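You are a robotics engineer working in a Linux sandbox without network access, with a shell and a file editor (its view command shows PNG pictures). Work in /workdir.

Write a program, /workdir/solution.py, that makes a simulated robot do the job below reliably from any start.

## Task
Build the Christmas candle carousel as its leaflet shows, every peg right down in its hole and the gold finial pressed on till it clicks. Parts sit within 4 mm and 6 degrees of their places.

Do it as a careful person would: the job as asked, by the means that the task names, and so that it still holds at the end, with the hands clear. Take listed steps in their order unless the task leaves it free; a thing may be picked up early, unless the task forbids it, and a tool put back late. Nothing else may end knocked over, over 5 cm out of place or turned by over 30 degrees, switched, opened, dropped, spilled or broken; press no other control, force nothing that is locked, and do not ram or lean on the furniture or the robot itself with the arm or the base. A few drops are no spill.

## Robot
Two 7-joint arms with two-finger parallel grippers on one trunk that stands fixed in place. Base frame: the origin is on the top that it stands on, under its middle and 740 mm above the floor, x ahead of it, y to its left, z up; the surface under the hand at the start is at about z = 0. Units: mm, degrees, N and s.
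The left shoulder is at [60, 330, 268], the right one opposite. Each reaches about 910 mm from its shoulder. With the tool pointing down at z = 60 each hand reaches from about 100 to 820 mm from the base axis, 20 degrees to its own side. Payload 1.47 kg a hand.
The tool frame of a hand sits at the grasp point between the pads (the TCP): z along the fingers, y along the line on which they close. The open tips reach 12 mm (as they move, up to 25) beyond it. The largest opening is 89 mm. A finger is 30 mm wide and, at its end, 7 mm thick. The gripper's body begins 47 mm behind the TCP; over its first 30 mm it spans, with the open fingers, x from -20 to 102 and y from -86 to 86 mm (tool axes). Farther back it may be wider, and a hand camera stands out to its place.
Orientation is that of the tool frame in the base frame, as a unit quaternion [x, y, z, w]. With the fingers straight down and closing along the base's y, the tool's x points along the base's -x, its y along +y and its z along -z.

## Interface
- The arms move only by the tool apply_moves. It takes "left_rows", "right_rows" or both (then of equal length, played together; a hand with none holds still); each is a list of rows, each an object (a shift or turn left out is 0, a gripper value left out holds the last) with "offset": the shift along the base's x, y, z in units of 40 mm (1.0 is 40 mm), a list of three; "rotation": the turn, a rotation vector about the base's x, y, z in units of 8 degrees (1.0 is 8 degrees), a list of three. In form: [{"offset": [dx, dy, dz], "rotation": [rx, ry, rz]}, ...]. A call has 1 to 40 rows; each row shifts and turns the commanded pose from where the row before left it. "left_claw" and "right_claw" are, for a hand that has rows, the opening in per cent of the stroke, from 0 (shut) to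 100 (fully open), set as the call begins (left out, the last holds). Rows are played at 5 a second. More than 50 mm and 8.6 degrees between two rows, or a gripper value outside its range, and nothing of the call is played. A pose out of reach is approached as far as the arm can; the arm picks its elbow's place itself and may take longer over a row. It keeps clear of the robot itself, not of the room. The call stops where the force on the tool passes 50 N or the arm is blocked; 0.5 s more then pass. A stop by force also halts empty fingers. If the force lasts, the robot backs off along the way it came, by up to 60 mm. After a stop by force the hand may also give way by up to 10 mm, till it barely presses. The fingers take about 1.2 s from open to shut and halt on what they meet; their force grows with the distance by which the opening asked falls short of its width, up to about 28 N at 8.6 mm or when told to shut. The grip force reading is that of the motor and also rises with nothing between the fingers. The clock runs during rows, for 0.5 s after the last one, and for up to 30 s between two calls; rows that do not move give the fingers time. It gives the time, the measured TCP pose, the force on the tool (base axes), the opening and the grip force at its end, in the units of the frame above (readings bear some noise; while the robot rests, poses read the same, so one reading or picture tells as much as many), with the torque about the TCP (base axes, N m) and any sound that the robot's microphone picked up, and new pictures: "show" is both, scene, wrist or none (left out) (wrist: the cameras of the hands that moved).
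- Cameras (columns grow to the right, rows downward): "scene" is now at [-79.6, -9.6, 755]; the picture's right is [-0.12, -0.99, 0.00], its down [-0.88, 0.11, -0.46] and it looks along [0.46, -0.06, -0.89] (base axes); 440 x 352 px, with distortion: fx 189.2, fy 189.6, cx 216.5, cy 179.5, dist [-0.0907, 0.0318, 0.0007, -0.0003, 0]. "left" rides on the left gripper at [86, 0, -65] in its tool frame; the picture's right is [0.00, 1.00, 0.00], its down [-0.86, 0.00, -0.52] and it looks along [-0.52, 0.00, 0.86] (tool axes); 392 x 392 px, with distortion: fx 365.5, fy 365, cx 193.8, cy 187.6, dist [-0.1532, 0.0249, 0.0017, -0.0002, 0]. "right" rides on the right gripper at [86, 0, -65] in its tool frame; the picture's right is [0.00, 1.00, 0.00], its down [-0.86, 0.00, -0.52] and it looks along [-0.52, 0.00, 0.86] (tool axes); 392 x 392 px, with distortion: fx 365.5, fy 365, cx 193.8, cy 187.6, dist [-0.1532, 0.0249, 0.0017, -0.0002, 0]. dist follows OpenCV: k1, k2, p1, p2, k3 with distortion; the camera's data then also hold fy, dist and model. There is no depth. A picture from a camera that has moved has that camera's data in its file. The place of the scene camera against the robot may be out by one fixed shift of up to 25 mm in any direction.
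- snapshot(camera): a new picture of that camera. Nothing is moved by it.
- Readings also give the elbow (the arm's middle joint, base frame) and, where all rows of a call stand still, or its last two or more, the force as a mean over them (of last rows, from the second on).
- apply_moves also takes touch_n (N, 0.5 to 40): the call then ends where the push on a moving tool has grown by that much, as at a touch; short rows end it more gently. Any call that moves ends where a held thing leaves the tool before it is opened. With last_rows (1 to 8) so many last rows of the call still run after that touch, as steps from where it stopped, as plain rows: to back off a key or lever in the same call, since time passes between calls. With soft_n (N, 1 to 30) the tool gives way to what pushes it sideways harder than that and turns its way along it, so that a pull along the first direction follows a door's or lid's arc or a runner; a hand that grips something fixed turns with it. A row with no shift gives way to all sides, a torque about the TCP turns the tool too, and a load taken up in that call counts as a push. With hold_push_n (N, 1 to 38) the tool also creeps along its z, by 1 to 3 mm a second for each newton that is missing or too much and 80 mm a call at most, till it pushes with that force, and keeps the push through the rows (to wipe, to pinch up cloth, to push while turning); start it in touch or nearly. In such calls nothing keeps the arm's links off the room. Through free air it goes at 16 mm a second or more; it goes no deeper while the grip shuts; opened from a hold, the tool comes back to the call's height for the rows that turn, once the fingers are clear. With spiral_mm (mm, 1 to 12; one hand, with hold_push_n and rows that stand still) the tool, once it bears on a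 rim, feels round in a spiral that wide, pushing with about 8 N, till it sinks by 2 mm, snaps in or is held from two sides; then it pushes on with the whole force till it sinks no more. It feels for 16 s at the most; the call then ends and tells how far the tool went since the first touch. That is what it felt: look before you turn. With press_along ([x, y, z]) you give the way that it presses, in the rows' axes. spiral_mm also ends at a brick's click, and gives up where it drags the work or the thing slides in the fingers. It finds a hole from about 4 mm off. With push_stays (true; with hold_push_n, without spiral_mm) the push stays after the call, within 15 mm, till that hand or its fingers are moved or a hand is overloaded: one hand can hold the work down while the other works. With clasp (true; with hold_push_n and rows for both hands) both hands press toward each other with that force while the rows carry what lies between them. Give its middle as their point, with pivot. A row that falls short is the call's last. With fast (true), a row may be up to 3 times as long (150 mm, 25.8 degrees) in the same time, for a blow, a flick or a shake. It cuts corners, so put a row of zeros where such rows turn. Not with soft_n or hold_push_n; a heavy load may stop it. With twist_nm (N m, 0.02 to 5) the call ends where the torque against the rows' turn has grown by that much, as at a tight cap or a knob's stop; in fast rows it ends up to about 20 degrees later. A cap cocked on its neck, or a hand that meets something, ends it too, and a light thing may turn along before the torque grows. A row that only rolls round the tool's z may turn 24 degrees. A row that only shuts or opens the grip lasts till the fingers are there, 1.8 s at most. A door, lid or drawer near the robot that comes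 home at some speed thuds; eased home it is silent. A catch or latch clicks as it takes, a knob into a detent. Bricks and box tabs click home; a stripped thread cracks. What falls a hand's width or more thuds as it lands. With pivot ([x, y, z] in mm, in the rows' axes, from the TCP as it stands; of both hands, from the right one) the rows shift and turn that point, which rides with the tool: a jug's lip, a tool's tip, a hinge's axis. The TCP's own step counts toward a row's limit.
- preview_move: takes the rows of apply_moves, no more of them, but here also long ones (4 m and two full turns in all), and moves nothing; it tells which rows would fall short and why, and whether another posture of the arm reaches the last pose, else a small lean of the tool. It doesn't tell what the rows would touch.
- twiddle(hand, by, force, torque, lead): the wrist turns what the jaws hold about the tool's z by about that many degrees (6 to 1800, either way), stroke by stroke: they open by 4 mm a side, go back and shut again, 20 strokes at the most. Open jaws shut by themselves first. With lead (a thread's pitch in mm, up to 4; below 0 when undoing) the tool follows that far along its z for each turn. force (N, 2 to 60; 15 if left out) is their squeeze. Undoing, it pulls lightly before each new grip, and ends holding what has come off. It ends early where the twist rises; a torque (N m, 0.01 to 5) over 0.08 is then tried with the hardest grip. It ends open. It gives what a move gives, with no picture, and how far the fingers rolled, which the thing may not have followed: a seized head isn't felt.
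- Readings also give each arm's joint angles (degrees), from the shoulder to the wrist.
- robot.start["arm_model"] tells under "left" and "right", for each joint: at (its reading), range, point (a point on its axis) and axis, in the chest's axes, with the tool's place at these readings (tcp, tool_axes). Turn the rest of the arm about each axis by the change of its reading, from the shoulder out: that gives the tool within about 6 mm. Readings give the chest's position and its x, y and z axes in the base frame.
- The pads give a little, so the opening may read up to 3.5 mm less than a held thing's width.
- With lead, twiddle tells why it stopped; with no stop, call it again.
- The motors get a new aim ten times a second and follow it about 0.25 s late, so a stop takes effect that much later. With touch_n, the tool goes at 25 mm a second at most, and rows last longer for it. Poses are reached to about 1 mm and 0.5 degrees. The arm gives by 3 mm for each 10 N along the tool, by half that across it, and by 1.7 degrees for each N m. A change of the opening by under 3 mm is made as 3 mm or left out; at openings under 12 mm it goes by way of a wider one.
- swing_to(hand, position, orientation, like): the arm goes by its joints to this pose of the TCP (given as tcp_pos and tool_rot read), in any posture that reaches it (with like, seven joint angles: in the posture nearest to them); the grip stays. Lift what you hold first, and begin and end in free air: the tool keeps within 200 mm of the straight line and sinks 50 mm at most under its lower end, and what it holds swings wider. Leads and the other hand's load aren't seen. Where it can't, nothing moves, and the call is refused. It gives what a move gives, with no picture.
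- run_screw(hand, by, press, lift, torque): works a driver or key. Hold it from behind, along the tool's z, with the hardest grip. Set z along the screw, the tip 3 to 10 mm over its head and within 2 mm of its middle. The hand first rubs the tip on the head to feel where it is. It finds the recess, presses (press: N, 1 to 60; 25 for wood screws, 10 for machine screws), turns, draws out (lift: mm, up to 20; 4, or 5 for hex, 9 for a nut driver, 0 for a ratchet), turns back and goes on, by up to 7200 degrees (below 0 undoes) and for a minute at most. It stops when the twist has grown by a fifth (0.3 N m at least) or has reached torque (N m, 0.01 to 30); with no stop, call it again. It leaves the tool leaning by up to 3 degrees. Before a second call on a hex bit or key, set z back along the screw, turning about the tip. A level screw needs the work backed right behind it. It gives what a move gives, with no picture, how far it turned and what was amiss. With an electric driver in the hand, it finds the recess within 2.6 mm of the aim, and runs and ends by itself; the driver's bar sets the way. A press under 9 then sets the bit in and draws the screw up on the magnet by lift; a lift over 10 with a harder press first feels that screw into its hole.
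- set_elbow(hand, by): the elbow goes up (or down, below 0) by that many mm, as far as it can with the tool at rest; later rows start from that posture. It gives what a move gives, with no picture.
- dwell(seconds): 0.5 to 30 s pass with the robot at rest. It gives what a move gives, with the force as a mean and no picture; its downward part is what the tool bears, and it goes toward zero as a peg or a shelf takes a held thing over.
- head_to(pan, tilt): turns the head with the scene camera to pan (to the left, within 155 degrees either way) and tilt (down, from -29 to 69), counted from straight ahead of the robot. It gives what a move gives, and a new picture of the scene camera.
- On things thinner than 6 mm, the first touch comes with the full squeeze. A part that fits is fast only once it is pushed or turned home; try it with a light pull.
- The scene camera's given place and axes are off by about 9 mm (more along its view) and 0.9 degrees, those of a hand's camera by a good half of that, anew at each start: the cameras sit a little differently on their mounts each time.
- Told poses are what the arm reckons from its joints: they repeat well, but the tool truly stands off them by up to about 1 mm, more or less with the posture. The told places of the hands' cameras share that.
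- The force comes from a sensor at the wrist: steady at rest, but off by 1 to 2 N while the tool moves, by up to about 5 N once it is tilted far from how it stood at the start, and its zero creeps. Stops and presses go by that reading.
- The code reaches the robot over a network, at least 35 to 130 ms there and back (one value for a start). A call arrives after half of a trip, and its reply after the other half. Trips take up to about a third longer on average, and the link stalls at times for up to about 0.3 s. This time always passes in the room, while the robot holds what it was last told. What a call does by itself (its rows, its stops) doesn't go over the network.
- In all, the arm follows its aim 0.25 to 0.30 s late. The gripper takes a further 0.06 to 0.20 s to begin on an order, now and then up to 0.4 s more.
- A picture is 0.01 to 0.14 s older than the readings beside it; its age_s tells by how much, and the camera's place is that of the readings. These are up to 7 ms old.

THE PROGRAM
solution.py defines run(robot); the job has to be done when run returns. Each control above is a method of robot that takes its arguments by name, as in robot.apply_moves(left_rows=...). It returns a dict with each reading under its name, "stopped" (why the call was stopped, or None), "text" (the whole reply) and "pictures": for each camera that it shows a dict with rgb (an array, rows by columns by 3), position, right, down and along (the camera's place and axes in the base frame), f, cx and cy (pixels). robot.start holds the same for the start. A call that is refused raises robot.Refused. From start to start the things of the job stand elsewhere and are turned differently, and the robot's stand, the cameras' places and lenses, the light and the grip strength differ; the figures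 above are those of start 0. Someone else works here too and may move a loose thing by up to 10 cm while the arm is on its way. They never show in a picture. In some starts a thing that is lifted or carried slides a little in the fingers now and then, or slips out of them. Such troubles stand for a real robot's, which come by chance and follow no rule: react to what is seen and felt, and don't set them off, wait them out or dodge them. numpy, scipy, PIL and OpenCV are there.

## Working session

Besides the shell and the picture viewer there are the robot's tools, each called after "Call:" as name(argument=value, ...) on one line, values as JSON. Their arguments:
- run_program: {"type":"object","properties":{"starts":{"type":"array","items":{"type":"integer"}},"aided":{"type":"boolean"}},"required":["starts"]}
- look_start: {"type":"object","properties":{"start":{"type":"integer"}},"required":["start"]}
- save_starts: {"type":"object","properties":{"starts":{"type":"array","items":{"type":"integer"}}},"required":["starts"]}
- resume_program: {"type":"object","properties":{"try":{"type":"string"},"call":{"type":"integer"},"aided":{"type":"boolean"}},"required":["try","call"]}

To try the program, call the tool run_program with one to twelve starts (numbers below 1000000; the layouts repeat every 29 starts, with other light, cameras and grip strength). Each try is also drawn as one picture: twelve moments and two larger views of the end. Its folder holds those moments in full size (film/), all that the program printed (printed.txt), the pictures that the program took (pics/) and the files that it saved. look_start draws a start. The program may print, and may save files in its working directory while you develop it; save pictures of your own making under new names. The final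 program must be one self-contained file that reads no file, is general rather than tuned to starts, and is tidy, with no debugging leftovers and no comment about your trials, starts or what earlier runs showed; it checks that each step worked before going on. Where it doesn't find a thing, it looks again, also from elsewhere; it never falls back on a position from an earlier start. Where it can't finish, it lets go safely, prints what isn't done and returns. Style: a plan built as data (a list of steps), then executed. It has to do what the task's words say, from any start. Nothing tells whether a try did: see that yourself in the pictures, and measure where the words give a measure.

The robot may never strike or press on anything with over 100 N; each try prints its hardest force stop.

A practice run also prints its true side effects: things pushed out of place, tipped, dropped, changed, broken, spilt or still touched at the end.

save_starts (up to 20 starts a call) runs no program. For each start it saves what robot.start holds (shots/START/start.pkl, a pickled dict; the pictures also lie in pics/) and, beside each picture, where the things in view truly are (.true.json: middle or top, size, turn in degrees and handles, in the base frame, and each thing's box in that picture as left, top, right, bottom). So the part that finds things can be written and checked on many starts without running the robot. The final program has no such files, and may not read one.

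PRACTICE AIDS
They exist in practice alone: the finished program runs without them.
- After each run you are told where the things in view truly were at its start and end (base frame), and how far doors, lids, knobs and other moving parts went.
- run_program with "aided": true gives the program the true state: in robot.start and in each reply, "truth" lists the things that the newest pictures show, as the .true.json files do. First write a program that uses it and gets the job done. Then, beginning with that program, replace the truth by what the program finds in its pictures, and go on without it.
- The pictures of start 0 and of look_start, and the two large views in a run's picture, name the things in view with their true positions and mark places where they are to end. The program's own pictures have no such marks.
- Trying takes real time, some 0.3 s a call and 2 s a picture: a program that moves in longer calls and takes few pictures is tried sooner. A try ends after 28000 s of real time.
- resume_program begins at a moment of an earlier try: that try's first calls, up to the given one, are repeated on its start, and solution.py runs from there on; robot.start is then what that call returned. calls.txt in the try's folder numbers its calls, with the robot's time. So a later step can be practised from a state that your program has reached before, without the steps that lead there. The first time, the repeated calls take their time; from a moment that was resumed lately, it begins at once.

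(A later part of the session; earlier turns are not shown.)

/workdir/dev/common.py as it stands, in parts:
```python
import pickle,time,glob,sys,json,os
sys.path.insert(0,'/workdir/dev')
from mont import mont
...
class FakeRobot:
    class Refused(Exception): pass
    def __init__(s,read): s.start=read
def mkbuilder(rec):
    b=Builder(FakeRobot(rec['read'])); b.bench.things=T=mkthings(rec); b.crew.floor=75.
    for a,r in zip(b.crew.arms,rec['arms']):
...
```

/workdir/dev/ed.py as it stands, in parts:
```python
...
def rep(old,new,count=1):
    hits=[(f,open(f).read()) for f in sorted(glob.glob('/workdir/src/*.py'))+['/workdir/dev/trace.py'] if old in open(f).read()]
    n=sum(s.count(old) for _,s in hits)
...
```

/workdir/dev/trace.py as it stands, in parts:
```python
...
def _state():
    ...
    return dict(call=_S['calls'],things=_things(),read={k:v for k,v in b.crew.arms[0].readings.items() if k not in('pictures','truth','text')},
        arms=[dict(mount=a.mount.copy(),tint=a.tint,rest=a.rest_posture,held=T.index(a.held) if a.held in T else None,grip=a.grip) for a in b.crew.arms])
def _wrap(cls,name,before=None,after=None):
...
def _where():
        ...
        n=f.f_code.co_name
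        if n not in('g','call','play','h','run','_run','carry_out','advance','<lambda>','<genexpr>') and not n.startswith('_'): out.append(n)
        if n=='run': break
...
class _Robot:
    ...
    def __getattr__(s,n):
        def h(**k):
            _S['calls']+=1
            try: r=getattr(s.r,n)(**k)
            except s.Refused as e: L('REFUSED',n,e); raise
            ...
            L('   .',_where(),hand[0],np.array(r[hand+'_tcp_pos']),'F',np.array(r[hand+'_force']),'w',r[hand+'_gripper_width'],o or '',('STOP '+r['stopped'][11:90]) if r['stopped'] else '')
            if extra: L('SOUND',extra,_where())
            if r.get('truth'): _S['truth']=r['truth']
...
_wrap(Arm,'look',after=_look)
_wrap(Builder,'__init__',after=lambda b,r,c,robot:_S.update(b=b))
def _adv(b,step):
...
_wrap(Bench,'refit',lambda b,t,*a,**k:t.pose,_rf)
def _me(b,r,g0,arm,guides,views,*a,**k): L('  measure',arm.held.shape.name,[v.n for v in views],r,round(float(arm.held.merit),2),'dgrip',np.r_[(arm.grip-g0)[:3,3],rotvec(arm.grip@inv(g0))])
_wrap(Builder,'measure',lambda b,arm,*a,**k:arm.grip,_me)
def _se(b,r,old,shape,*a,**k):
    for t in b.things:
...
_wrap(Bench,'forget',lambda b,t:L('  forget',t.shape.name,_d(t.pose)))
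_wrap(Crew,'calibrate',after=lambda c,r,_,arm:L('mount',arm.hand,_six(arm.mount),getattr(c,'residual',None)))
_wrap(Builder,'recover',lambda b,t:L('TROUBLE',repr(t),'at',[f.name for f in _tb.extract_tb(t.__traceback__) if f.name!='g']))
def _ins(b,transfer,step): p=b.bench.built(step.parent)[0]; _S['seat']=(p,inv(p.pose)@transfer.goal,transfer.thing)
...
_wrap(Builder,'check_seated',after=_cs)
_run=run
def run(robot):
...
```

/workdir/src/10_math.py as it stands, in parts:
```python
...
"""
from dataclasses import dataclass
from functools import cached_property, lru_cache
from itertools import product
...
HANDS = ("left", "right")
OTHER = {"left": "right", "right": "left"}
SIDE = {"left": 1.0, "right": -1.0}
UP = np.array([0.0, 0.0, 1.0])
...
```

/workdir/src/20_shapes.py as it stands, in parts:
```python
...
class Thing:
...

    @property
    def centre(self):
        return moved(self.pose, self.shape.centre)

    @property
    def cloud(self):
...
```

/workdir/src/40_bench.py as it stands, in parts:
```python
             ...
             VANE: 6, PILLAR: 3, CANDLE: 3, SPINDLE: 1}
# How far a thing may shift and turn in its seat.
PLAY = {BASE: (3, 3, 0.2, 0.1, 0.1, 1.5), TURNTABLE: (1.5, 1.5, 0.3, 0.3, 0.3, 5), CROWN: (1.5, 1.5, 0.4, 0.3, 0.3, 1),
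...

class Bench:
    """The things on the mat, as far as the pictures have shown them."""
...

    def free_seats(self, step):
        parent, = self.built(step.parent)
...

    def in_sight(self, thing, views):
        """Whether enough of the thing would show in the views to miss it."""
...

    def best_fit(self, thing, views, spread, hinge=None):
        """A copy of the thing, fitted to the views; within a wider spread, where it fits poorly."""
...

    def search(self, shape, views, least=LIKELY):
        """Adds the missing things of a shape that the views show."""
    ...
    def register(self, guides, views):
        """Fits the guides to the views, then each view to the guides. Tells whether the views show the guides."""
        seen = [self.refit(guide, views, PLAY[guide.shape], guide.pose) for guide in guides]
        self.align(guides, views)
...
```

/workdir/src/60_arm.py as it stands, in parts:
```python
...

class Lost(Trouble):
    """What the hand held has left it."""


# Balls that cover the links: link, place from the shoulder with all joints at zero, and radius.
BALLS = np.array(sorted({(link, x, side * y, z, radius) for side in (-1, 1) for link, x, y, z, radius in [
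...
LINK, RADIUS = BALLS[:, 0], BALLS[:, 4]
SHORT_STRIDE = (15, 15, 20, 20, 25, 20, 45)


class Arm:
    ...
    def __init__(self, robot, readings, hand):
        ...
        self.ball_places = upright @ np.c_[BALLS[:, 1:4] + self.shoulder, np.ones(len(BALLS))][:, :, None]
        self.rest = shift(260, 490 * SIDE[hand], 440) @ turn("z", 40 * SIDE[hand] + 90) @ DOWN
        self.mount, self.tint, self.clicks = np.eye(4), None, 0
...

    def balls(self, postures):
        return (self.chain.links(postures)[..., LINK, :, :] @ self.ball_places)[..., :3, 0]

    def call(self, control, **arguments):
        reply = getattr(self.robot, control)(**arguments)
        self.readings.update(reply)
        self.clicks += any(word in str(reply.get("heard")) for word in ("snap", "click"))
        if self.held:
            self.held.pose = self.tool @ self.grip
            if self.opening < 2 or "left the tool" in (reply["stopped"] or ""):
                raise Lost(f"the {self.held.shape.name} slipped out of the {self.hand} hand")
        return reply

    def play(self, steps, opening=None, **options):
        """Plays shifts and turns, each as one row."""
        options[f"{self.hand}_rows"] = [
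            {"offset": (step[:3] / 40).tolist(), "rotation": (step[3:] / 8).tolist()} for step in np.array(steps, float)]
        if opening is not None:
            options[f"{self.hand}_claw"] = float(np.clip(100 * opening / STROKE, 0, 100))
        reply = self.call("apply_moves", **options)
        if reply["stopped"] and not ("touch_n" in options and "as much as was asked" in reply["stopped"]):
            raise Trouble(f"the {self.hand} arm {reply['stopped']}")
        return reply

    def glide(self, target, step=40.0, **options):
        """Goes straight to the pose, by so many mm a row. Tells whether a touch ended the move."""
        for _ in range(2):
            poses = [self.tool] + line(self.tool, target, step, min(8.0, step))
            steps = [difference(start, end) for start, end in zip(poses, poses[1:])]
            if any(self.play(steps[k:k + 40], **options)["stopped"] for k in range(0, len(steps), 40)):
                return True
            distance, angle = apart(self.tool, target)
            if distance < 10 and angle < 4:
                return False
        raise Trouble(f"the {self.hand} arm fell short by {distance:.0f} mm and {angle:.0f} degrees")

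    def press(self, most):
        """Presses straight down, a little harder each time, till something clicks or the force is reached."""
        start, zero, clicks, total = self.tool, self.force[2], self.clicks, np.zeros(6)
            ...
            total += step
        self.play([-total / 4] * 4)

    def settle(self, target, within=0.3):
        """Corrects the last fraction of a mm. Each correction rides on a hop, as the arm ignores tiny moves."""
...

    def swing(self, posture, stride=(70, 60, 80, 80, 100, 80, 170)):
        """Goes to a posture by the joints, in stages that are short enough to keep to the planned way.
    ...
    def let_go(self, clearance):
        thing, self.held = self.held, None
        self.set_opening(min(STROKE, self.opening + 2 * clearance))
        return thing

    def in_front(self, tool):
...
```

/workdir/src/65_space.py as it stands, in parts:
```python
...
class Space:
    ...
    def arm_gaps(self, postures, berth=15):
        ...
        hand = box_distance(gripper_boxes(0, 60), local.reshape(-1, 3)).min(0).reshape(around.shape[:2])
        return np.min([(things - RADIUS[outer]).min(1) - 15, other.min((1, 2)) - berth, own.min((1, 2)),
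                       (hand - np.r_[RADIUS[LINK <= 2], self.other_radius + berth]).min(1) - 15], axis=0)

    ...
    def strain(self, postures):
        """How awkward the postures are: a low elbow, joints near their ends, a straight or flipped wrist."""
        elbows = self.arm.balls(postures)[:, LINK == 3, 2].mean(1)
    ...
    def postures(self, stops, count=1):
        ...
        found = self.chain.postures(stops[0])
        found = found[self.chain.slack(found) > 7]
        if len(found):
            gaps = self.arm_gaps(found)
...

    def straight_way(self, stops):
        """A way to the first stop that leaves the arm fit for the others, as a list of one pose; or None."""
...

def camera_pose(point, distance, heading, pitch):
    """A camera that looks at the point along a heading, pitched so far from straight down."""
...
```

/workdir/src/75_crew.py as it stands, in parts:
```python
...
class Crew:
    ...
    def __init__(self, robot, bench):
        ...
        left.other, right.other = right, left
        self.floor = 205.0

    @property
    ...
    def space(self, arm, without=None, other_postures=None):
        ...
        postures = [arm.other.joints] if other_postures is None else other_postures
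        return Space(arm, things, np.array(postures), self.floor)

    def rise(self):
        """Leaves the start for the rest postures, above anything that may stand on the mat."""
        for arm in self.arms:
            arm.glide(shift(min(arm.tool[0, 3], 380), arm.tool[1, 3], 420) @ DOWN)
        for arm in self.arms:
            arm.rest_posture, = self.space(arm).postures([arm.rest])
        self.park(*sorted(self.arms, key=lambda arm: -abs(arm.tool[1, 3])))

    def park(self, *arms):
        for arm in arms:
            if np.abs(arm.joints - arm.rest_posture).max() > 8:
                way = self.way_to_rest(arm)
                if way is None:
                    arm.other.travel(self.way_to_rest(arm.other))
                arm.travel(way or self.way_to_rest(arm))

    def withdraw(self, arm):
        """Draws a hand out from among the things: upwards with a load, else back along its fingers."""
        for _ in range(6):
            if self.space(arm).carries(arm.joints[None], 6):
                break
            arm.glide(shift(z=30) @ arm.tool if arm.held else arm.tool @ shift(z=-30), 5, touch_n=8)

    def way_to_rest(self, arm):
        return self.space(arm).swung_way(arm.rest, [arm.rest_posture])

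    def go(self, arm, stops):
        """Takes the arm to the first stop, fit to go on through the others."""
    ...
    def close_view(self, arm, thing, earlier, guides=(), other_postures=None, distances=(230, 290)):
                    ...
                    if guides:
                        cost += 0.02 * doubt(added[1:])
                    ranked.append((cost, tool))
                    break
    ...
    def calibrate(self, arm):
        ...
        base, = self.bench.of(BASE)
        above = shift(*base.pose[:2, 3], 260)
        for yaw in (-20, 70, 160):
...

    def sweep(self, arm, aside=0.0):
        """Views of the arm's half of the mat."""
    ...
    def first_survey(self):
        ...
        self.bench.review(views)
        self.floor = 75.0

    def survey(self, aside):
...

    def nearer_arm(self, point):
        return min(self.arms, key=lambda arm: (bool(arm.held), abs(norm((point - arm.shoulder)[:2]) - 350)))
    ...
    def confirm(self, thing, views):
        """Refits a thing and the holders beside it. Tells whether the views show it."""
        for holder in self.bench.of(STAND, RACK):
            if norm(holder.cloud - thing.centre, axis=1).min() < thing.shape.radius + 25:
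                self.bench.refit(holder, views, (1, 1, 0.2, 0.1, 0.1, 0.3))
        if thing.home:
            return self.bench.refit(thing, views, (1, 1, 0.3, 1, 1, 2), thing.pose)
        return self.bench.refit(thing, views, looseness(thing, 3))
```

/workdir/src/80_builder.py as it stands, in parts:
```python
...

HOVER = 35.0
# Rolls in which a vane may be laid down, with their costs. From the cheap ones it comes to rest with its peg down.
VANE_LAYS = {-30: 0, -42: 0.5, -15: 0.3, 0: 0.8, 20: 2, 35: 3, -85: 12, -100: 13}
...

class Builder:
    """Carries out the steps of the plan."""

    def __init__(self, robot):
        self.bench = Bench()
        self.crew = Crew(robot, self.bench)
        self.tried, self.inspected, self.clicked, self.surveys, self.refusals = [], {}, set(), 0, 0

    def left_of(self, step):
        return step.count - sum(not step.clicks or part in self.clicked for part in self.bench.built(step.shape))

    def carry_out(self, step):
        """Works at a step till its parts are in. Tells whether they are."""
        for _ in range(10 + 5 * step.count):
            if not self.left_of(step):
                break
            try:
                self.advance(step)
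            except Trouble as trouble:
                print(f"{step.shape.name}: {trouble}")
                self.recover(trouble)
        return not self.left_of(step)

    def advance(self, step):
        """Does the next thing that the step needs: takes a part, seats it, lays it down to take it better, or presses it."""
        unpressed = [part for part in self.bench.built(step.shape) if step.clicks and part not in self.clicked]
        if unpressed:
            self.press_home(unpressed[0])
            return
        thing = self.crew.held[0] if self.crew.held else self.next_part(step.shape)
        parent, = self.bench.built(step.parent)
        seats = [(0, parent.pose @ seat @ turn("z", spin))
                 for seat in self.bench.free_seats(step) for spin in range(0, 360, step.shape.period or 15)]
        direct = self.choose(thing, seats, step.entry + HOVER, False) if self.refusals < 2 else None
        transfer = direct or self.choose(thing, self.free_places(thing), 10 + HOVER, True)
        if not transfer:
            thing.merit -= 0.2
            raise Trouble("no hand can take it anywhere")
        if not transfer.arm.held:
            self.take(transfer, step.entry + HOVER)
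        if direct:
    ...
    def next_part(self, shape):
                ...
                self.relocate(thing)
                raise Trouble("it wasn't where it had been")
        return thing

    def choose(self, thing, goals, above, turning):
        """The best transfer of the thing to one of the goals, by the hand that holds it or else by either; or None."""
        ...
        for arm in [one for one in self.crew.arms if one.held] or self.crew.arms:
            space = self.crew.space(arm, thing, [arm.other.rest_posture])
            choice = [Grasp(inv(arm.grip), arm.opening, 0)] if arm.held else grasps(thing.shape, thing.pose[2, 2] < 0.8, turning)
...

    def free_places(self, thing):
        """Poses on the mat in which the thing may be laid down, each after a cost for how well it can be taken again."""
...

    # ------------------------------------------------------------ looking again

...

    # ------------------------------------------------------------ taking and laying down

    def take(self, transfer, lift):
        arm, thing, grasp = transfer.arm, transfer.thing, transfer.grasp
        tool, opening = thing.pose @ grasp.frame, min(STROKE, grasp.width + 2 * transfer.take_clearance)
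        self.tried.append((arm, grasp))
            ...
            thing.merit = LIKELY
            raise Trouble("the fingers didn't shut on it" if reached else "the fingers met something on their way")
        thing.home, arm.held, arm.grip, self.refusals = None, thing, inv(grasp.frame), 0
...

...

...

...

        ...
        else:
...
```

```bash
cd /workdir && cp -r src tmp/src_014 && cat > tmp/p1.py <<'EOF'
import sys; sys.path.insert(0,'/workdir/dev')
from ed import *
rep('''OTHER = {"left": "right", "right": "left"}\n''','')
rep('''from dataclasses import dataclass\n''','''from contextlib import suppress\nfrom dataclasses import dataclass\n''')

# ---- arm
rep('''SHORT_STRIDE = (15, 15, 20, 20, 25, 20, 45)
''','''LONG_STRIDE, SHORT_STRIDE = (70, 60, 80, 80, 100, 80, 170), (15, 15, 20, 20, 25, 20, 45)
REST = np.array([5.0, -42.0, -21.0, 113.0, -15.0, 107.0, -67.0])
''')
rep('''stride=(70, 60, 80, 80, 100, 80, 170)):''','''stride=LONG_STRIDE):''')
between('''        self.rest = shift(260''','''    @property
    def tool(''','''        self.mount, self.clicks = np.eye(4), 0
        self.other = self.tint = self.held = self.grip = self.lost = None

''')
rep('''

class Lost(Trouble):
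    """What the hand held has left it."""
''','')
rep('''    def balls(self, postures):''','''    @property
    def resting(self):
        return np.abs(self.joints - REST).max() < 8

    def balls(self, postures):''')
between('''    def call(self, control''','''    def glide(''','''    def call(self, control, **arguments):
        reply = dict(getattr(self.robot, control)(**arguments))
        self.readings.update(reply)
        self.clicks += any(word in str(reply.get("heard")) for word in ("snap", "click"))
        parted = "left the tool" in (reply["stopped"] or "")
        if self.held:
            self.held.pose = self.tool @ self.grip
            if parted or self.opening < 2:
                self.lost, self.held = self.held, None
                raise Trouble(f"the {self.lost.shape.name} slipped out of the {self.hand} hand")
        elif parted:
            reply["stopped"] = None
        return reply

    def rows(self, steps):
        return {f"{self.hand}_rows": [{"offset": (step[:3] / 40).tolist(), "rotation": (step[3:] / 8).tolist()}
                                      for step in np.array(steps, float)]}

    def reaches(self, target):
        """Whether the robot's own control would take the tool straight to the pose."""
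        return "every row is in reach" in self.robot.preview_move(**self.rows([difference(self.tool, target)]))["text"]

    def play(self, steps, opening=None, **options):
        """Plays shifts and turns, each as one row."""
        if opening is not None:
            options[f"{self.hand}_claw"] = float(np.clip(100 * opening / STROKE, 0, 100))
        reply = self.call("apply_moves", **self.rows(steps), **options)
        if reply["stopped"] and not ("touch_n" in options and "as much as was asked" in reply["stopped"]):
            raise Trouble(f"the {self.hand} arm {reply['stopped']}")
        return reply

''')
rep('''        thing, self.held = self.held, None
        self.set_opening(min(STROKE, self.opening + 2 * clearance))
        return thing
''','''        self.held = None
        self.set_opening(min(STROKE, self.opening + 2 * clearance))
''')

# ---- space
rep('''own.min((1, 2)),
                       (hand - np.r_[RADIUS[LINK <= 2], self.other_radius + berth]).min(1) - 15], axis=0)''',
'''own.min((1, 2)) - 28,
                       (hand - np.r_[RADIUS[LINK <= 2] + 17, self.other_radius + berth]).min(1) - 15], axis=0)''')
rep('''        found = found[self.chain.slack(found) > 7]
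''','''        found = found[(self.chain.slack(found) > 7) & (found[:, 5] > 5) & (np.abs(found[:, 4]) < 115)]
''')
rep('''joints near their ends, a straight or flipped wrist."""''','''joints near their ends, a straight wrist."""''')
between('''    def straight_way(''','''def camera_pose''','''    def swings(self, start, end):
        """Whether the arm can go from one posture to another by its joints, no nearer to anything than is safe."""
        path = np.linspace(start, end, int(np.abs(end - start).max() / 2.5) + 2)
        gaps = self.arm_gaps(path, 40)
        return gaps.min() > min(-5, gaps[0] - 1) and self.carries(path, 22, self.floor)

    def straight_way(self, stops):
        """A way to the first stop that leaves the arm fit for the others, as a list of one pose; or None."""
        distance, angle = apart(self.arm.tool, stops[0])
        path = self.followed(self.arm.joints, stops[:1]) if angle < 100 else None
        if path is not None and (len(stops) == 1 or self.followed(path[-1], stops[1:]) is not None):
            easy = self.chain.slack(path[-1]) > 15 and path[-1, 5] > 15 and abs(path[-1, 2]) < 90
            margin = min(20.0, 2 + distance / 8 + angle / 3)
            if (easy or distance < 80) and self.carries(path, margin, self.floor) and self.arm.reaches(stops[0]):
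                return [stops[0]]
        return None

    def ways_out(self):
        """The exits from where the arm is now, each with its length and the way there."""
        found = [(rise, posture, self.chain.tool_at(posture)) for rise, posture in self.exits(self.arm.joints)]
        return [(rise, posture, [tool] if rise else []) for rise, posture, tool in found if not rise or self.arm.reaches(tool)]

    def swung_way(self, target, postures):
        """A way to the pose in one of the postures, as a list of poses to glide to and postures to swing to; or None."""
        starts = self.ways_out() if postures else []
        for posture in postures:
            pairs = sorted(product(starts, self.exits(posture)), key=lambda pair: pair[0][0] + pair[1][0])
            for (_, start, way), (_, end) in pairs:
                if self.swings(start, end):
                    return way + [end, target]
        return None

    def way(self, stops):
        return self.straight_way(stops) or self.swung_way(stops[0], self.postures(stops, 3))

    def way_to_rest(self):
        return self.swung_way(self.chain.tool_at(REST), [REST])

    def detour_to_rest(self):
        """A way to the rest posture by another one that is picked at random; or None."""
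        chance = np.random.default_rng(0)
        for _, (_, start, way) in product(range(60), self.ways_out()):
            between = start + chance.random(7) * (REST - start) + chance.normal(size=7) * 20
            if self.chain.slack(between) > 10 and self.swings(start, between) and self.swings(between, REST):
                return way + [between, REST]
        return None

    def way_aside(self):
        """The short straight way that gives the arm the most room; or None."""
        ways = []
        for direction in np.array(list(product((-1, 0, 1), (-1, 0, 1), (0, 1))), float):
            tool = shift(*50 * unit(direction)) @ self.arm.tool
            path = self.followed(self.arm.joints, [tool]) if direction.any() else None
            if path is not None and self.carries(path, 3) and self.arm.reaches(tool):
                hand = self.gap(moved(tool, gripper(round(self.arm.opening)).cloud))
                ways.append((hand + min(10, self.arm_gaps(path[-1:], 40)[0]) + min(20, self.chain.slack(path[-1])), [tool]))
        return max(ways, key=lambda way: way[0], default=(0, None))[1]


''')

# ---- crew
between('''    def rise(self):''','''    def go(self''','''    def rise(self):
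        """Leaves the start for the rest postures, above anything that may stand on the mat."""
        for arm in self.arms:
            arm.glide(shift(min(arm.tool[0, 3], 380), arm.tool[1, 3], 420) @ DOWN)
        self.park(*sorted(self.arms, key=lambda arm: -abs(arm.tool[1, 3])))

    def park(self, *arms):
        """Takes the arms to their rest postures. Where one is hemmed in, either of them makes room."""
        for arm, _ in product(arms, range(6)):
            if not arm.resting:
                for find, one in product((Space.way_to_rest, Space.detour_to_rest, Space.way_aside), (arm, arm.other)):
                    way = None if one.resting else find(self.space(one))
                    if way:
                        one.travel(way)
                        break
        if not all(arm.resting for arm in arms):
            raise Trouble("an arm found no way back to its rest")

    def withdraw(self, arm):
        """Draws a hand out from among the things: upwards with a load, else back along its fingers."""
        for _ in range(6):
            if self.space(arm).carries(arm.joints[None], 6):
                break
            arm.glide(shift(z=30) @ arm.tool if arm.held else arm.tool @ shift(z=-30), 5, touch_n=8)

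''')
rep('''                        cost += 0.02 * doubt(added[1:])
''','''                        cost += doubt(known[-1] + added[-1:]) + 0.02 * doubt(added[1:])
''')
between('''        above = shift(*base.pose[:2, 3], 260)''','''    def sweep(''','''        above, side = shift(*base.pose[:2, 3], 260), SIDE[arm.hand]
        choices = [[above @ turn("z", (yaw + more) * side) @ DOWN for more in (0, -25, 25)] for yaw in (-20, 70, 160)]
        choices += [[camera_pose(base.centre, distance, heading * side, 31) @ inv(CAMERA) for distance in (420, 470)]
                    for heading in (60, -30, 30, -60, 90, 0)]
        for tools in choices:
            if len(views) < 5:
                views += self.view_from(arm, tools)
        for _ in range(2):
            sightings = [fitted(base, [view], (7, 7, 7, 1, 1, 1)) for view in views]
            sightings = [fitted(Thing(BASE, at), [view], (2, 2, 2, 1, 1, 1)) for view, at in zip(views, sightings)]
            arm.mount[:], miss = mount_from(views, sightings)
            if miss > 1 or not self.bench.refit(base, views, (7, 7, 0.1, 0.1, 0.1, 2)):
                arm.mount[:] = np.eye(4)
                self.bench.forget(base)
                raise Trouble("the views of the base don't agree")
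        return views[:1]

''')
rep('''        self.floor = 205.0
''','''        self.surveyed = False
''')
rep('''        return Space(arm, things, np.array(postures), self.floor)''','''        return Space(arm, things, np.array(postures), floor=75.0 if self.surveyed else 205.0)''')
rep('''        self.floor = 75.0
''','''        self.surveyed = True
''')
rep('''    def nearer_arm(self''','''    def look_at_carousel(self):
        """Views of the carousel from three sides, as far as a free hand gets there."""
        base, = self.bench.of(BASE)
        arm, middle = self.nearer_arm(base.centre), np.mean([part.centre for part in (base, *self.bench.riders(base))], axis=0)
        self.park(arm.other)
        self.open(arm)
        views = []
        for aside in (-70, 0, 70):
            options = product((1, 0.7, 0.4), (50, 40, 30), (380, 330))
            views += self.view_from(arm, [
                camera_pose(middle, distance, bearing(middle - arm.shoulder) + share * aside, pitch) @ inv(CAMERA)
                for share, pitch, distance in options])
        return views

    def nearer_arm(self''')
between('''        for holder in self.bench.of(STAND, RACK):
            if norm(holder.cloud''',None,'''        for holder in self.bench.of(STAND, RACK):
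            if norm(holder.cloud - thing.centre, axis=1).min() < thing.shape.radius + 25:
                self.bench.refit(holder, views, (1, 1, 0.2, 0.1, 0.1, 0.3))
        return self.bench.refit(thing, views, (2, 2, 0.3, 1, 1, 2) if thing.home else looseness(thing, 3))
''')

# ---- bench
between('''# How far a thing may shift and turn in its seat.''','''class Bench''','''# How far a part may shift and turn in its seat.
PLAY = {BASE: (3, 3, 0.2, 0.1, 0.1, 1.5), TURNTABLE: (1.5, 1.5, 0.3, 0.3, 0.3, 5), CROWN: (1.5, 1.5, 0.4, 0.3, 0.3, 1),
        SPINDLE: (0.5, 0.5, 0.5, 0.3, 0.3, 0.01), HUB: (1.3, 1.3, 0.5, 1, 1, 5), PILLAR: (0.7, 0.7, 0.3, 1, 1, 0.01)}


def holes_for(shape, holder):
    """The poses in which a shape goes into the holder."""
    holes = [seat for step in PLAN if (step.shape, step.parent) == (shape, holder.shape) for seat in step.seats]
    return [holder.pose @ hole for hole in holes or STORED[shape][1]]


def in_its_hole(thing):
    """The pose in which the thing sits straight and right down in its hole. What turns freely keeps its turn."""
    hole = min(holes_for(thing.shape, thing.home), key=lambda one: apart(one, thing.pose)[0])
    if thing.shape in (TURNTABLE, HUB):
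        return hole @ turn("z", bearing((inv(hole) @ thing.pose)[:, 0]))
    return nearest_twin(thing.shape, hole, thing.pose)


def at_rest(thing, heights):
    """The pose that is most like the thing's own, of those in which it rests at one of the heights."""
    up, lowest = thing.pose[2, :3], thing.cloud[:, 2].min()
    rest = min(rests(thing.shape), key=lambda one: norm(one[2, :3] - up) if thing.shape is VANE else abs(one[2, 2] - up[2]))
    axis = 0 if thing.shape is VANE or rest[2, 2] > 0.99 else 2
    place = shift(*thing.centre[:2], min(heights, key=lambda height: abs(height - lowest)))
    return place @ turn("z", bearing(thing.pose[:, axis]) - bearing(rest[:, axis])) @ rest


''')
between('''    def best_fit(self''','''    def search(self''','''    def best_fit(self, thing, views, spread):
        """A copy of the thing, fitted to the views: as it would sit or lie by itself, or else within wider spreads."""
        others, spread = [other for other in self.things if other is not thing], np.array(spread, float)
        if thing.home:
            tries = [(in_its_hole(thing), [spread])]
        else:
            heights = [0.0] + [top.deck for top in self.of(RACK, STAND, BASE, TURNTABLE) if top is not thing]
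            tries = [(at_rest(thing, heights), [np.minimum(spread, (99, 99, 0.5, 1.5, 1.5, 99))]), (thing.pose, [spread])]
        guesses = []
        for start, spreads in tries + [(thing.pose, [2.5 * spread, spread])]:
            guess = Thing(thing.shape, start)
            for allowed in spreads + [0.4 * spreads[-1]]:
                guess.pose = fitted(guess, views, allowed, others, start if thing.home else None)
            guess.pose = nearest_twin(thing.shape, guess.pose, thing.pose)
            guess.merit = likeness(guess, views, others, 0.7) - 0.04 * bool(guesses)
            guesses.append(guess)
            if guess.merit > GOOD:
                break
        return max(guesses, key=lambda one: one.merit)

    def refit(self, thing, views, spread):
        """Moves the thing to where the views show it. Tells whether they do show it there."""
        guess = self.best_fit(thing, views, spread)
        if guess.merit > LIKELY:
            self.move(thing, guess.pose)
            thing.merit = guess.merit
        return guess.merit > LIKELY

    def nested(self, shape, views):
        """Fitted guesses at things of a shape that have dropped into a hole that is made for them."""
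        holders = self.built(*(step.parent for step in PLAN if step.shape is shape)) + self.of(*STORED.get(shape, ())[:1])
        guesses = [Thing(shape, hole, holder) for holder in holders for hole in holes_for(shape, holder)]
        for guess in guesses:
            guess.pose = fitted(guess, views, (1, 1, 0.5, 1, 1, 2), self.things, guess.pose)
        return [guess for guess in guesses if likeness(guess, views, self.things) > GOOD]

''')
rep('''self.refit(guide, views, PLAY[guide.shape], guide.pose)''','''self.refit(guide, views, PLAY[guide.shape])''')
rep('''arm.other.rest_posture''','''REST''',None)
rep(''',rest=a.rest_posture''','')
EOF
python3 tmp/p1.py && sed -i 's/; a.rest_posture=r\[.rest.\]//; s/b.crew.floor=75\./b.crew.surveyed=True/; s/    def __init__(s,read): s.start=read/    def __init__(s,read): s.start=read\n    def preview_move(s,**k): return dict(text="every row is in reach")/' dev/common.py && grep -h "preview" runs/00*/printed.txt | head -3 | cut -c1-300; grep -rh "every row" runs/00*/printed.txt | head -2 | cut -c1-400
```

```text
{'stopped': None, 'text': 'every row is in reach', 'every row is in reach': '', 'truth': [{'name': 'carousel base', 'centre': [311.0, -123.0, 21.0], 'size': [197.0, 224.0, 41.0], 'yaw': -91.0, 'tilt': 0, 'foot_top_z': [0.0, 41.0]}, {'name': 'round turntable', 'centre': [184.0, 81.0, 17.0], 'size': [110.0, 110.0, 34.0], 'yaw': -72.0, 'tilt': 0, 'foot_top_z': [0.0, 34.0]}, {'name': 'toadstool', 'cen
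{'stopped': None, 'text': 'every row is in reach', 'every row is in reach': '', 'truth': [{'name': 'carousel base', 'centre': [311.0, -123.0, 21.0], 'size': [197.0, 224.0, 41.0], 'yaw': -91.0, 'tilt': 0, 'foot_top_z': [0.0, 41.0]}, {'name': 'round turntable', 'centre': [184.0, 81.0, 17.0], 'size': [110.0, 110.0, 34.0], 'yaw': -72.0, 'tilt': 0, 'foot_top_z': [0.0, 34.0]}, {'name': 'toadstool', 'cen
```

```bash
cd /workdir && cat > src/78_seating.py <<'EOF'


# ---------------------------------------------------------------- seating a part

HOVER = 35.0
# How far beside the measured place a part is tried, go by go.
SEARCH_RADII = (0, 0, 0, 0.8, 0, 0.8, 1.2, 1.5, 1.8, 2.0)


def sits_right(part):
    """Whether the part is straight and right down in its hole; the finial may still wait for its press."""
    off = inv(in_its_hole(part)) @ part.pose
    return norm(off[:3, 3]) < (5.5 if part.shape is FINIAL else 3.5) and angle_between(off[:3, 2], UP) < 5.5


class Seating:
    """Sets the part in a hand into its seat, with the other hand's camera looking on."""

    def __init__(self, crew, transfer, step):
        self.crew, self.bench, self.transfer, self.step = crew, crew.bench, transfer, step
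        self.arm, self.part, self.lookers = transfer.arm, transfer.thing, [transfer.arm]
        self.parent, = self.bench.built(step.parent)
        self.guides = self.bench.built(*step.guides)
        self.hole = inv(self.parent.pose) @ transfer.goal

    @property
    def seat(self):
        return self.parent.pose @ self.hole

    @property
    def height(self):
        return (inv(self.seat) @ self.part.pose)[2, 3]

    @property
    def stops(self):
        return [self.tool_at(self.step.entry + HOVER), self.tool_at(0), self.tool_at(0) @ shift(z=-BACK_OFF)]

    def tool_at(self, height):
        return self.seat @ shift(z=height) @ inv(self.arm.grip)

    def look(self):
        return [arm.look() for arm in self.lookers]

    def approach(self):
        """Brings the part over its seat. Tells whether it still sits in the hand as was planned."""
        self.crew.open(self.arm.other)
        self.crew.go(self.arm, self.stops)
        self.measure(self.look())
        return max(apart(self.transfer.grasp.frame, inv(self.arm.grip))) < 7

    def insert(self):
        """Measures and tries, till the part is right down in its hole."""
        arm, entry = self.arm, self.step.entry
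        self.crew.go(arm, self.stops)
        arm.glide(self.tool_at(entry + 12), 5, touch_n=4)
        views = []
        for attempt, radius in enumerate(SEARCH_RADII):
            views = self.look() if attempt % 4 else self.post_onlooker(views[1:])
            before = self.tool_at(entry)
            if not self.measure(views):
                raise Trouble("its seat isn't where it was")
            distance, angle = apart(before, self.tool_at(entry))
            arm.glide(self.tool_at(entry + 5), 4)
            if angle < 4 and distance < 5 or attempt > 1:
                if self.push_in(shift(*polar(radius, 137.5 * attempt))):
                    return
                arm.glide(shift(z=entry + 5 - self.height) @ arm.tool, 4)
        raise Trouble("it won't go in")

    def post_onlooker(self, earlier):
        """Takes the other hand to where it sees what this one and the earlier views don't. Gives the views of both."""
        arm = self.arm
        path = self.crew.space(arm, other_postures=[REST]).followed(arm.joints, self.stops[1:])
        swept = [arm.joints] if path is None else [arm.joints, *path]
        views = [arm.look()]
        views += self.crew.close_view(arm.other, self.part, views + earlier, self.guides, swept, (230, 270, 320))
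        self.lookers = [arm, arm.other][:len(views)]
        return views

    def measure(self, views):
        """Finds where the guides are, and how the part sits in the hand. Tells whether the views show the guides."""
        there = self.bench.register(self.guides, views)
        part, hinge = self.part, self.arm.tool @ shift(z=15)
        others = [other for other in self.bench.things if other is not part]
        guesses = []
        for tilt in (0, -12, 12, -25, 25, -40, 40, -60, 60):
            guess = Thing(part.shape, hinge @ turn("y", tilt) @ inv(hinge) @ part.pose)
            for spread in ((3, 0.8, 4, 2, 5, 2), (1, 0.7, 1, 1, 2, 1)):
                guess.pose = fitted(guess, views, spread, others, hinge)
            guess.merit = likeness(guess, views, others, 0.7) - abs(tilt) / 400
            guesses.append(guess)
            if guess.merit > GOOD:
                break
        best = max(guesses, key=lambda one: one.merit)
        if best.merit > LIKELY:
            part.pose, part.merit = nearest_twin(part.shape, best.pose, part.pose), best.merit
            self.arm.grip = inv(self.arm.tool) @ part.pose
        return there

    def push_in(self, aside):
        """Lowers the part gently, shifted by so much. Tells whether it has gone all the way down."""
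        arm, entry, short = self.arm, self.step.entry, self.transfer.short
        arm.settle(aside @ self.tool_at(entry + 2))
        arm.glide(aside @ self.tool_at(max(entry - 7, short)), 1, touch_n=2.5)
        if self.height > entry - 3:
            return False
        for force in (3, 7):
            if self.height > short + 1:
                arm.glide(aside @ self.tool_at(short or -force), 2, touch_n=force)
        return self.height < short + (5.5 if self.step.clicks else 2.5)

    def release(self):
        """Lets go, backs off and checks that the part has stayed in its seat."""
        arm, part = self.arm, self.part
        arm.let_go(self.transfer.leave_clearance)
        part.pose, part.home = nearest_twin(part.shape, self.seat, self.parent.pose), self.parent
        arm.glide(arm.tool @ shift(z=-BACK_OFF), 6)
        views = self.look()
        self.bench.register(self.guides, views)
        if not self.bench.refit(part, views, (1.5, 1.5, 3, 3, 3, 3)) or not sits_right(part):
            raise Trouble("it doesn't seem to sit right")
EOF
cat > tmp/p2.py <<'EOF'
import sys; sys.path.insert(0,'/workdir/dev')
from ed import *
s=open('/workdir/src/80_builder.py').read().replace('HOVER = 35.0\n','PATIENCE = 16\n'); open('/workdir/src/80_builder.py','w').write(s)
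between('''class Builder:''','''    def choose(self''','''class Builder:
    """Carries out the steps of a plan."""

    def __init__(self, robot, plan):
        self.plan, self.bench = plan, Bench()
        self.crew = Crew(robot, self.bench)
        self.troubles = (Trouble, robot.Refused)
        self.tried, self.inspected, self.clicked = [], {}, set()
        self.surveys = self.goes = 0
        self.at_carousel = self.finished = False

    def left_of(self, step):
        return step.count - sum(not step.clicks or part in self.clicked for part in self.bench.built(step.shape))

    def build(self):
        """Works till the carousel has been seen complete, or till many goes in a row have added nothing to it."""
        chore, fewest, idle = self.crew.rise, np.inf, 0
        while not self.finished and idle < PATIENCE:
            try:
                chore()
                chore, idle = self.proceed, idle + 1
            except self.troubles as trouble:
                print(trouble)
                chore, idle = self.recover, idle + (chore == self.recover)
            left = sum(self.left_of(step) for step in self.plan)
            if left < fewest:
                fewest, idle = left, 0
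                self.tried.clear()

    def proceed(self):
        steps = [step for step in self.plan if self.left_of(step)]
        if not self.crew.surveyed:
            self.crew.first_survey()
        elif steps:
            self.advance(steps[0])
        else:
            self.finished = self.audit()

    def advance(self, step):
        """Does the next thing that the step needs."""
        strays = [thing for thing in self.crew.held + self.bench.strays() if thing.shape is not step.shape]
        unpressed = [part for part in self.bench.built(step.shape) if step.clicks and part not in self.clicked]
        if strays:
            self.put_aside(strays[0])
        elif unpressed:
            self.press_home(unpressed[0])
        else:
            self.add_part(step)

    def add_part(self, step):
        """Takes a part and seats it, or lays it down so that it can be taken better."""
        for thing in self.crew.held or self.parts(step.shape):
            self.make_sure_of(thing)
            parent, = self.bench.built(step.parent)
            seats = [(0, parent.pose @ seat @ turn("z", spin))
                     for seat in self.bench.free_seats(step) for spin in range(0, 360, step.shape.period or 15)]
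            direct = self.choose(thing, seats, step.entry + HOVER, False)
            stuck = self.crew.held and self.goes >= 2
            relay = self.choose(thing, self.free_places(thing), 10 + HOVER, True) if stuck or not direct else None
            if relay:
                self.take(relay, step.entry + HOVER)
                return self.lay_down(relay)
            if direct:
                self.take(direct, step.entry + HOVER)
                return self.seat(direct, step)
        if self.crew.held:
            return self.put_aside(thing)
        self.relocate(thing)
        raise Trouble(f"no hand can take the {thing.shape.name} anywhere")

    def recover(self):
        """Brings the hands into free air, looks for what has been dropped, and checks what may have been jolted."""
        dropped = [arm.lost for arm in self.crew.arms if arm.lost]
        for thing in dropped:
            self.bench.write_off(thing)
        for arm in self.crew.arms:
            arm.lost = None
            with suppress(*self.troubles):
                self.crew.withdraw(arm)
        for thing in dropped:
            self.relocate(thing)
        if self.at_carousel:
            self.at_carousel = False
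            self.audit()

    def clear_away(self):
        """Lays down what is still in a hand, and takes the arms to their rests."""
        for _ in range(3):
            with suppress(*self.troubles):
                for arm in self.crew.arms:
                    self.crew.withdraw(arm)
                for thing in self.crew.held:
                    self.put_aside(thing)
                return self.crew.park(*self.crew.arms)

    # ------------------------------------------------------------ choosing

    def parts(self, shape):
        """The loose parts of a shape. First come those that lie on something, then those that stand in a holder."""
        if not self.bench.loose(shape):
            self.look_again()
        if not self.bench.loose(shape):
            raise Trouble(f"no {shape.name} is to be seen")
        return sorted(self.bench.loose(shape),
                      key=lambda one: -one.merit - (0.3 if one.home else 0.6 if one.cloud[:, 2].min() > 10 else 0))

    def make_sure_of(self, thing):
        """Has a close look at a part that lies or is in doubt, before a grasp is chosen for it."""
        doubtful = thing.merit < SURE or not thing.home and thing.pose[2, 2] < 0.99
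        if doubtful and thing not in self.inspected and thing not in self.crew.held:
            there, self.inspected[thing] = self.crew.inspect(thing)
            if not there:
                self.relocate(thing)
                raise Trouble(f"the {thing.shape.name} wasn't where it had been")

''')
between('''    def free_places(self''','''    # ------------------------------------------------------------ looking again''','''    def free_places(self, thing, anyhow=False):
        """Poses on the mat in which the thing may be laid down, each after a cost for how well it can be taken again."""
        shape, goals = thing.shape, []
        spaces = [self.crew.space(arm, thing, [REST]) for arm in self.crew.arms]
        lays = [(3 * k, rest, rest) for k, rest in enumerate(rests(shape))]
        if shape is VANE:
            lays = [(cost, turn("x", roll), rests(VANE)[0]) for roll, cost in VANE_LAYS.items()]
        if anyhow:
            lays.append((25, pose(axes=thing.pose[:3, :3]), rests(shape)[-1]))
        for (rank, spot), yaw, (cost, attitude, rest) in product(enumerate(self.free_spots(thing)), range(0, 360, 30), lays):
            place, laid = shift(*spot) @ turn("z", yaw), shape.standing(attitude)
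            resting = Thing(shape, place @ rest)
            if spaces[0].gap(resting.cloud) > 15:
                cost += rank + min(10, *(unhandiness(space, resting) for space in spaces))
                goals.append((cost, place @ shift(*-moved(laid, shape.centre)[:2]) @ laid))
        return goals

''')
rep('''    # ------------------------------------------------------------ taking and laying down

    def take(self, transfer, lift):
        arm, thing, grasp = transfer.arm, transfer.thing, transfer.grasp
''','''    def audit(self):
        """Looks the carousel over, and counts out the parts that are gone or sit wrong. Tells whether all is well."""
        base, = self.bench.of(BASE)
        views = self.crew.look_at_carousel()
        if views and not self.bench.register([base], views):
            self.bench.follow_base(base, self.crew.look_round(base.centre))
        parts = self.bench.riders(base)
        for part in parts:
            if part in self.bench.things and self.bench.in_sight(part, views):
                if not self.bench.refit(part, views, PLAY.get(part.shape, (1.5, 1.5, 2, 2, 2, 3))):
                    self.bench.write_off(part)
                elif not sits_right(part) and not self.bench.riders(part):
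                    part.home = None
        for part in parts:
            if part not in self.bench.things and self.bench.missing(part.shape):
                self.relocate(part)
        for crown in self.bench.built(CROWN):
            if len(self.bench.built(PILLAR)) < 3 and not self.bench.riders(crown):
                crown.home = None
        return self.bench.riders(base) == parts

    # ------------------------------------------------------------ taking and laying down

    def take(self, transfer, lift):
        arm, thing, grasp = transfer.arm, transfer.thing, transfer.grasp
        if arm.held:
            return
''')
rep('''            raise Trouble("the fingers didn't shut on it" if reached else "the fingers met something on their way")
        thing.home, arm.held, arm.grip, self.refusals = None, thing, inv(grasp.frame), 0''',
'''            raise Trouble(f"the fingers didn't {'shut on' if reached else 'get round'} the {thing.shape.name}")
        thing.home, arm.held, arm.grip, self.goes = None, thing, inv(grasp.frame), 0''')
rep('''                raise Trouble("it wasn't where it had been")
            if max(apart(planned, thing.pose)) > 9:
                thing.merit = LIKELY
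                raise Trouble("it has shifted")''','''                raise Trouble(f"the {thing.shape.name} wasn't where it had been")
            if max(apart(planned, thing.pose)) > 9:
                thing.merit = LIKELY
                raise Trouble(f"the {thing.shape.name} has shifted")''')
between('''        self.refusals = 0
        arm.glide(arm.tool @ shift(z=-BACK_OFF), 6)''','''    def press_home(''','''        arm.glide(arm.tool @ shift(z=-BACK_OFF), 6)
        self.find_anew(thing)

    def put_aside(self, thing):
        transfer = self.choose(thing, self.free_places(thing, anyhow=True), 10 + HOVER, True)
        if not transfer:
            raise Trouble(f"there is no way to lay the {thing.shape.name} aside")
        self.take(transfer, 10 + HOVER)
        self.lay_down(transfer)

    # ------------------------------------------------------------ work on the carousel

    def seat(self, transfer, step):
        seating, clicks = Seating(self.crew, transfer, step), transfer.arm.clicks
        if seating.approach():
            self.at_carousel, self.goes = True, self.goes + 1
            seating.insert()
            if transfer.arm.clicks > clicks:
                self.clicked.add(transfer.thing)
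            seating.release()
            self.at_carousel = False
            if step.shape is CROWN:
                self.audit()

''')
between('''        if apart(arm.tool, tool)[0] < 5:
            arm.press(41)''',None,'''        self.at_carousel = True
        if apart(arm.tool, tool)[0] < 5 and arm.press(41):
            self.clicked.add(part)
        arm.glide(stops[0], 6)
        if part not in self.clicked:
            raise Trouble(f"the {part.shape.name} didn't click")
        self.at_carousel = False


def run(robot):
    builder = Builder(robot, PLAN)
    builder.build()
    builder.clear_away()
    undone = [f"{builder.left_of(step)} x {step.shape.name}" for step in PLAN if builder.left_of(step)]
    if builder.finished:
        print("the carousel is built")
    else:
        print("not done: " + (", ".join(undone) or "the last check"))
''')
rep('''        tool, clicks = pose((part.pose @ grasp.frame)[:3, 3], stops[1][:3, :3]), arm.clicks
''','''        tool = pose((part.pose @ grasp.frame)[:3, 3], stops[1][:3, :3])
''')
rep('''raise Trouble("no hand can get over it")''','''raise Trouble(f"no hand can get over the {part.shape.name}")''')
rep('''raise Trouble("its seat isn't where it was")''','''raise Trouble(f"the {self.parent.shape.name} isn't where it was")''')
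rep('''raise Trouble("it won't go in")''','''raise Trouble(f"the {self.part.shape.name} won't go in")''')
rep('''raise Trouble("it doesn't seem to sit right")''','''raise Trouble(f"the {part.shape.name} doesn't seem to sit right")''')
rep('''        """Presses straight down, a little harder each time, till something clicks or the force is reached."""''',
'''        """Presses straight down, a little harder each time, up to that force. Tells whether something has clicked."""''')
rep('''        self.play([-total / 4] * 4)
''','''        self.play([-total / 4] * 4)
        return self.clicks > clicks
''')
rep('''    def in_sight(self''','''    def write_off(self, thing):
        """Forgets a thing that has fallen, so that it is looked for in odd places too."""
        self.dropped |= {one.shape for one in [thing] + self.riders(thing)}
        self.forget(thing)

    def in_sight(self''')
rep('''    def free_seats(self''','''    def strays(self):
        """The parts that lie loose on the carousel."""
        base, = self.of(BASE)
        return [thing for step in PLAN for thing in self.loose(step.shape)
                if norm((thing.centre - base.centre)[:2]) < 100 and thing.centre[2] > base.deck]

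    def free_seats(self''')
# trace
s=open('/workdir/dev/trace.py').read()
s=s.replace("lambda b,r,c,robot:_S.update(b=b)","lambda b,r,c,*a:_S.update(b=b)").replace("'carry_out','advance'","'build','proceed','advance','add_part','seat'")
i=s.index('def _me('); j=s.index('def _se(')
s=s[:i]+'''def _me(s,r,g0,views): arm=s.arm; L('  measure',arm.held.shape.name,[v.n for v in views],r,round(float(arm.held.merit),2),'dgrip',np.r_[(arm.grip-g0)[:3,3],rotvec(arm.grip@inv(g0))])
_wrap(Seating,'measure',lambda s,*a,**k:s.arm.grip,_me)
'''+s[j:]
i=s.index("_wrap(Builder,'recover'"); j=s.index('_run=run')
s=s[:i]+'''_print=print
def print(t,*a,**k):
    if isinstance(t,Exception): L('TROUBLE',repr(t),'at',[f.name for f in _tb.extract_tb(t.__traceback__) if f.name!='g'][2:]); _print(str(t)[:70])
    else: _print(t,*a,**k)
_wrap(Seating,'__init__',after=lambda s,*a:_S.update(seat=s))
def _gl(a,r,c,*x,**k):
    s=_S.get('seat')
    if s and a.held is s.part and 'insert' in _where() and 'travel' not in _where():
        g,t=s.seat,s.part; L('    at',np.r_[(t.pose-g)[:3,3],rotvec(t.pose@inv(g))],'touch' if r else '',k)
_wrap(Arm,'glide',after=_gl); _wrap(Arm,'settle',after=_gl)
def _off(t):
    b=_S['b'].bench.of(BASE)[0]; y=lambda u:round(float(wrap(bearing((inv(b.pose)@u.pose)[:,0]),60 if u.shape in(HUB,VANE) else 120)),1)
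    return t.shape.name,_six(inv(in_its_hole(t))@t.pose).tolist(),round(float(t.merit),2),*(['yaw',y(t)] if t.shape.period else []),*(['parent yaw',y(t.home)] if t.home.shape in(HUB,TURNTABLE) else [])
_wrap(Seating,'release',after=lambda s,r,c:L('SEATED',*_off(s.part)))
_wrap(Builder,'audit',after=lambda b,r,c:[L('AUDIT',r)]+[L('  audit',*_off(t)) for t in b.bench.riders(b.bench.of(BASE)[0])])
'''+s[j:]
s=s.replace("            _S['calls']+=1\n","            if n=='preview_move':\n                r=s.r.preview_move(**k)\n                if 'every row' not in r['text']: L('PREVIEW',r['text'][:150],_where())\n                return r\n            _S['calls']+=1\n")
s=s.replace("L('SOUND',extra,_where())","L('SOUND',str(extra)[:150],_where())").replace(",getattr(c,'residual',None)","")
open('/workdir/dev/trace.py','w').write(s)
EOF
python3 tmp/p2.py && ./mk.sh dev/trace.py && cat > dev/t5.py <<'EOF'
from common import *
def direct(b,t,step):
    p,=b.bench.built(step.parent); return b.choose(t,[(0,p.pose@s@turn('z',k)) for s in b.bench.free_seats(step) for k in range(0,360,step.shape.period or 15)],step.entry+HOVER,False)
for name in sys.argv[1:]:
    b=mkbuilder(Run(name).states[0]); out=[]
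    print('rack vanes',[desc(inv(in_its_hole(t))@t.pose).tolist() for t in b.bench.of(VANE) if t.home][:2])
    for step in PLAN:
        for t in b.parts(step.shape):
            t0=time.time(); tr=direct(b,t,step); k=''
            if not tr: tr=b.choose(t,b.free_places(t),45,True); k='relay '
            out.append(f"{t.shape.name[:4]} {k}{tr and tr.arm.hand[0]}{tr and round(tr.cost,1)}")
            p,=b.bench.built(step.parent); t.pose=tr.goal if tr and not k else p.pose@b.bench.free_seats(step)[0]; t.home=p
    print(name,', '.join(out))
EOF
sed -i 's/Builder(FakeRobot(rec\[.read.\]))/Builder(FakeRobot(rec["read"]),PLAN)/' dev/common.py; cd dev; (python3 t5.py 014_start0 014_start1 014_start2 > ../tmp/o1 2>&1 & python3 t5.py 014_start3 014_start4 014_start5 > ../tmp/o2 2>&1; wait); cat ../tmp/o1 ../tmp/o2 | cut -c1-420
```

```text
2354 solution.py
rack vanes [[-0.2, -5.3, -0.1, 0.1, -0.3, 0.3], [0.5, -5.4, 0.1, 0.2, -1.0, -0.2]]
014_start0 turn r0.5, fir  r13.7, fir  r0.8, toad l0.6, pill l1.5, pill r0.1, pill r2.0, cand r3.0, cand r2.0, cand r1.9, crow r0.5, spin r0.1, hub r1.9, fini relay l10.6, vane l2.9, vane l2.6, vane l2.5, vane l3.5, vane l6.5, vane r3.9
rack vanes [[0.0, 0.7, 0.2, -0.5, -0.4, 1.0], [-0.4, 0.3, 0.3, -0.2, -1.0, 0.8]]
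014_start1 turn l2.3, fir  l1.0, fir  relay l12.0, toad r0.8, pill l0.0, pill r0.2, pill r1.3, cand l1.0, cand r2.4, cand l1.0, crow r1.6, spin l0.5, hub l2.0, fini l9.6, vane l3.8, vane l3.1, vane l2.7, vane l5.8, vane l5.0, vane l4.1
rack vanes [[0.0, -0.6, -0.2, -0.0, 1.8, -0.0], [-0.7, 0.2, 0.3, -0.4, -1.0, 1.1]]
014_start2 turn r3.2, fir  r0.5, fir  r0.5, toad l4.9, pill l0.0, pill l0.1, pill l1.3, cand l2.9, cand l1.0, cand r2.3, crow l2.2, spin l0.3, hub l4.9, fini l9.1, vane l3.8, vane l3.3, vane l3.9, vane l3.8, vane l3.1, vane l4.3
rack vanes [[0.1, -0.2, -0.0, -0.2, -0.3, 0.8], [-0.0, -0.6, -0.0, 0.1, -0.1, 0.4]]
014_start3 turn r1.1, fir  r0.7, fir  l0.9, toad r0.2, pill r0.2, pill l1.0, pill r0.1, cand r2.1, cand r0.5, cand r2.3, crow r1.1, spin r0.0, hub l3.6, fini l8.6, vane l2.4, vane l3.1, vane l3.0, vane l3.4, vane l3.2, vane l7.4
rack vanes [[-0.1, -0.3, 0.4, -0.2, -0.7, 0.5], [-0.1, -0.6, 0.2, -0.0, -0.3, 0.0]]
014_start4 turn l2.1, fir  l0.8, fir  r1.5, toad l0.5, pill l0.0, pill l0.2, pill l1.4, cand r2.7, cand l0.9, cand r2.8, crow r1.6, spin l0.5, hub l2.0, fini relay NoneNone, vane l2.1, vane l2.6, vane l8.4, vane relay r15.0, vane relay l4.3, vane l6.7
rack vanes [[-0.4, 0.2, 0.2, -0.5, -0.7, 0.8], [-0.0, 0.2, 0.1, -0.3, -0.5, 0.9]]
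014_start5 turn l1.9, fir  l1.2, fir  l19.4, toad l1.9, pill l0.0, pill l0.2, pill l1.3, cand r1.1, cand r3.0, cand l2.7, crow r1.8, spin l0.4, hub r3.4, fini l7.7, vane l2.2, vane l7.7, vane l3.1, vane l2.6, vane l3.8, vane l5.3
```

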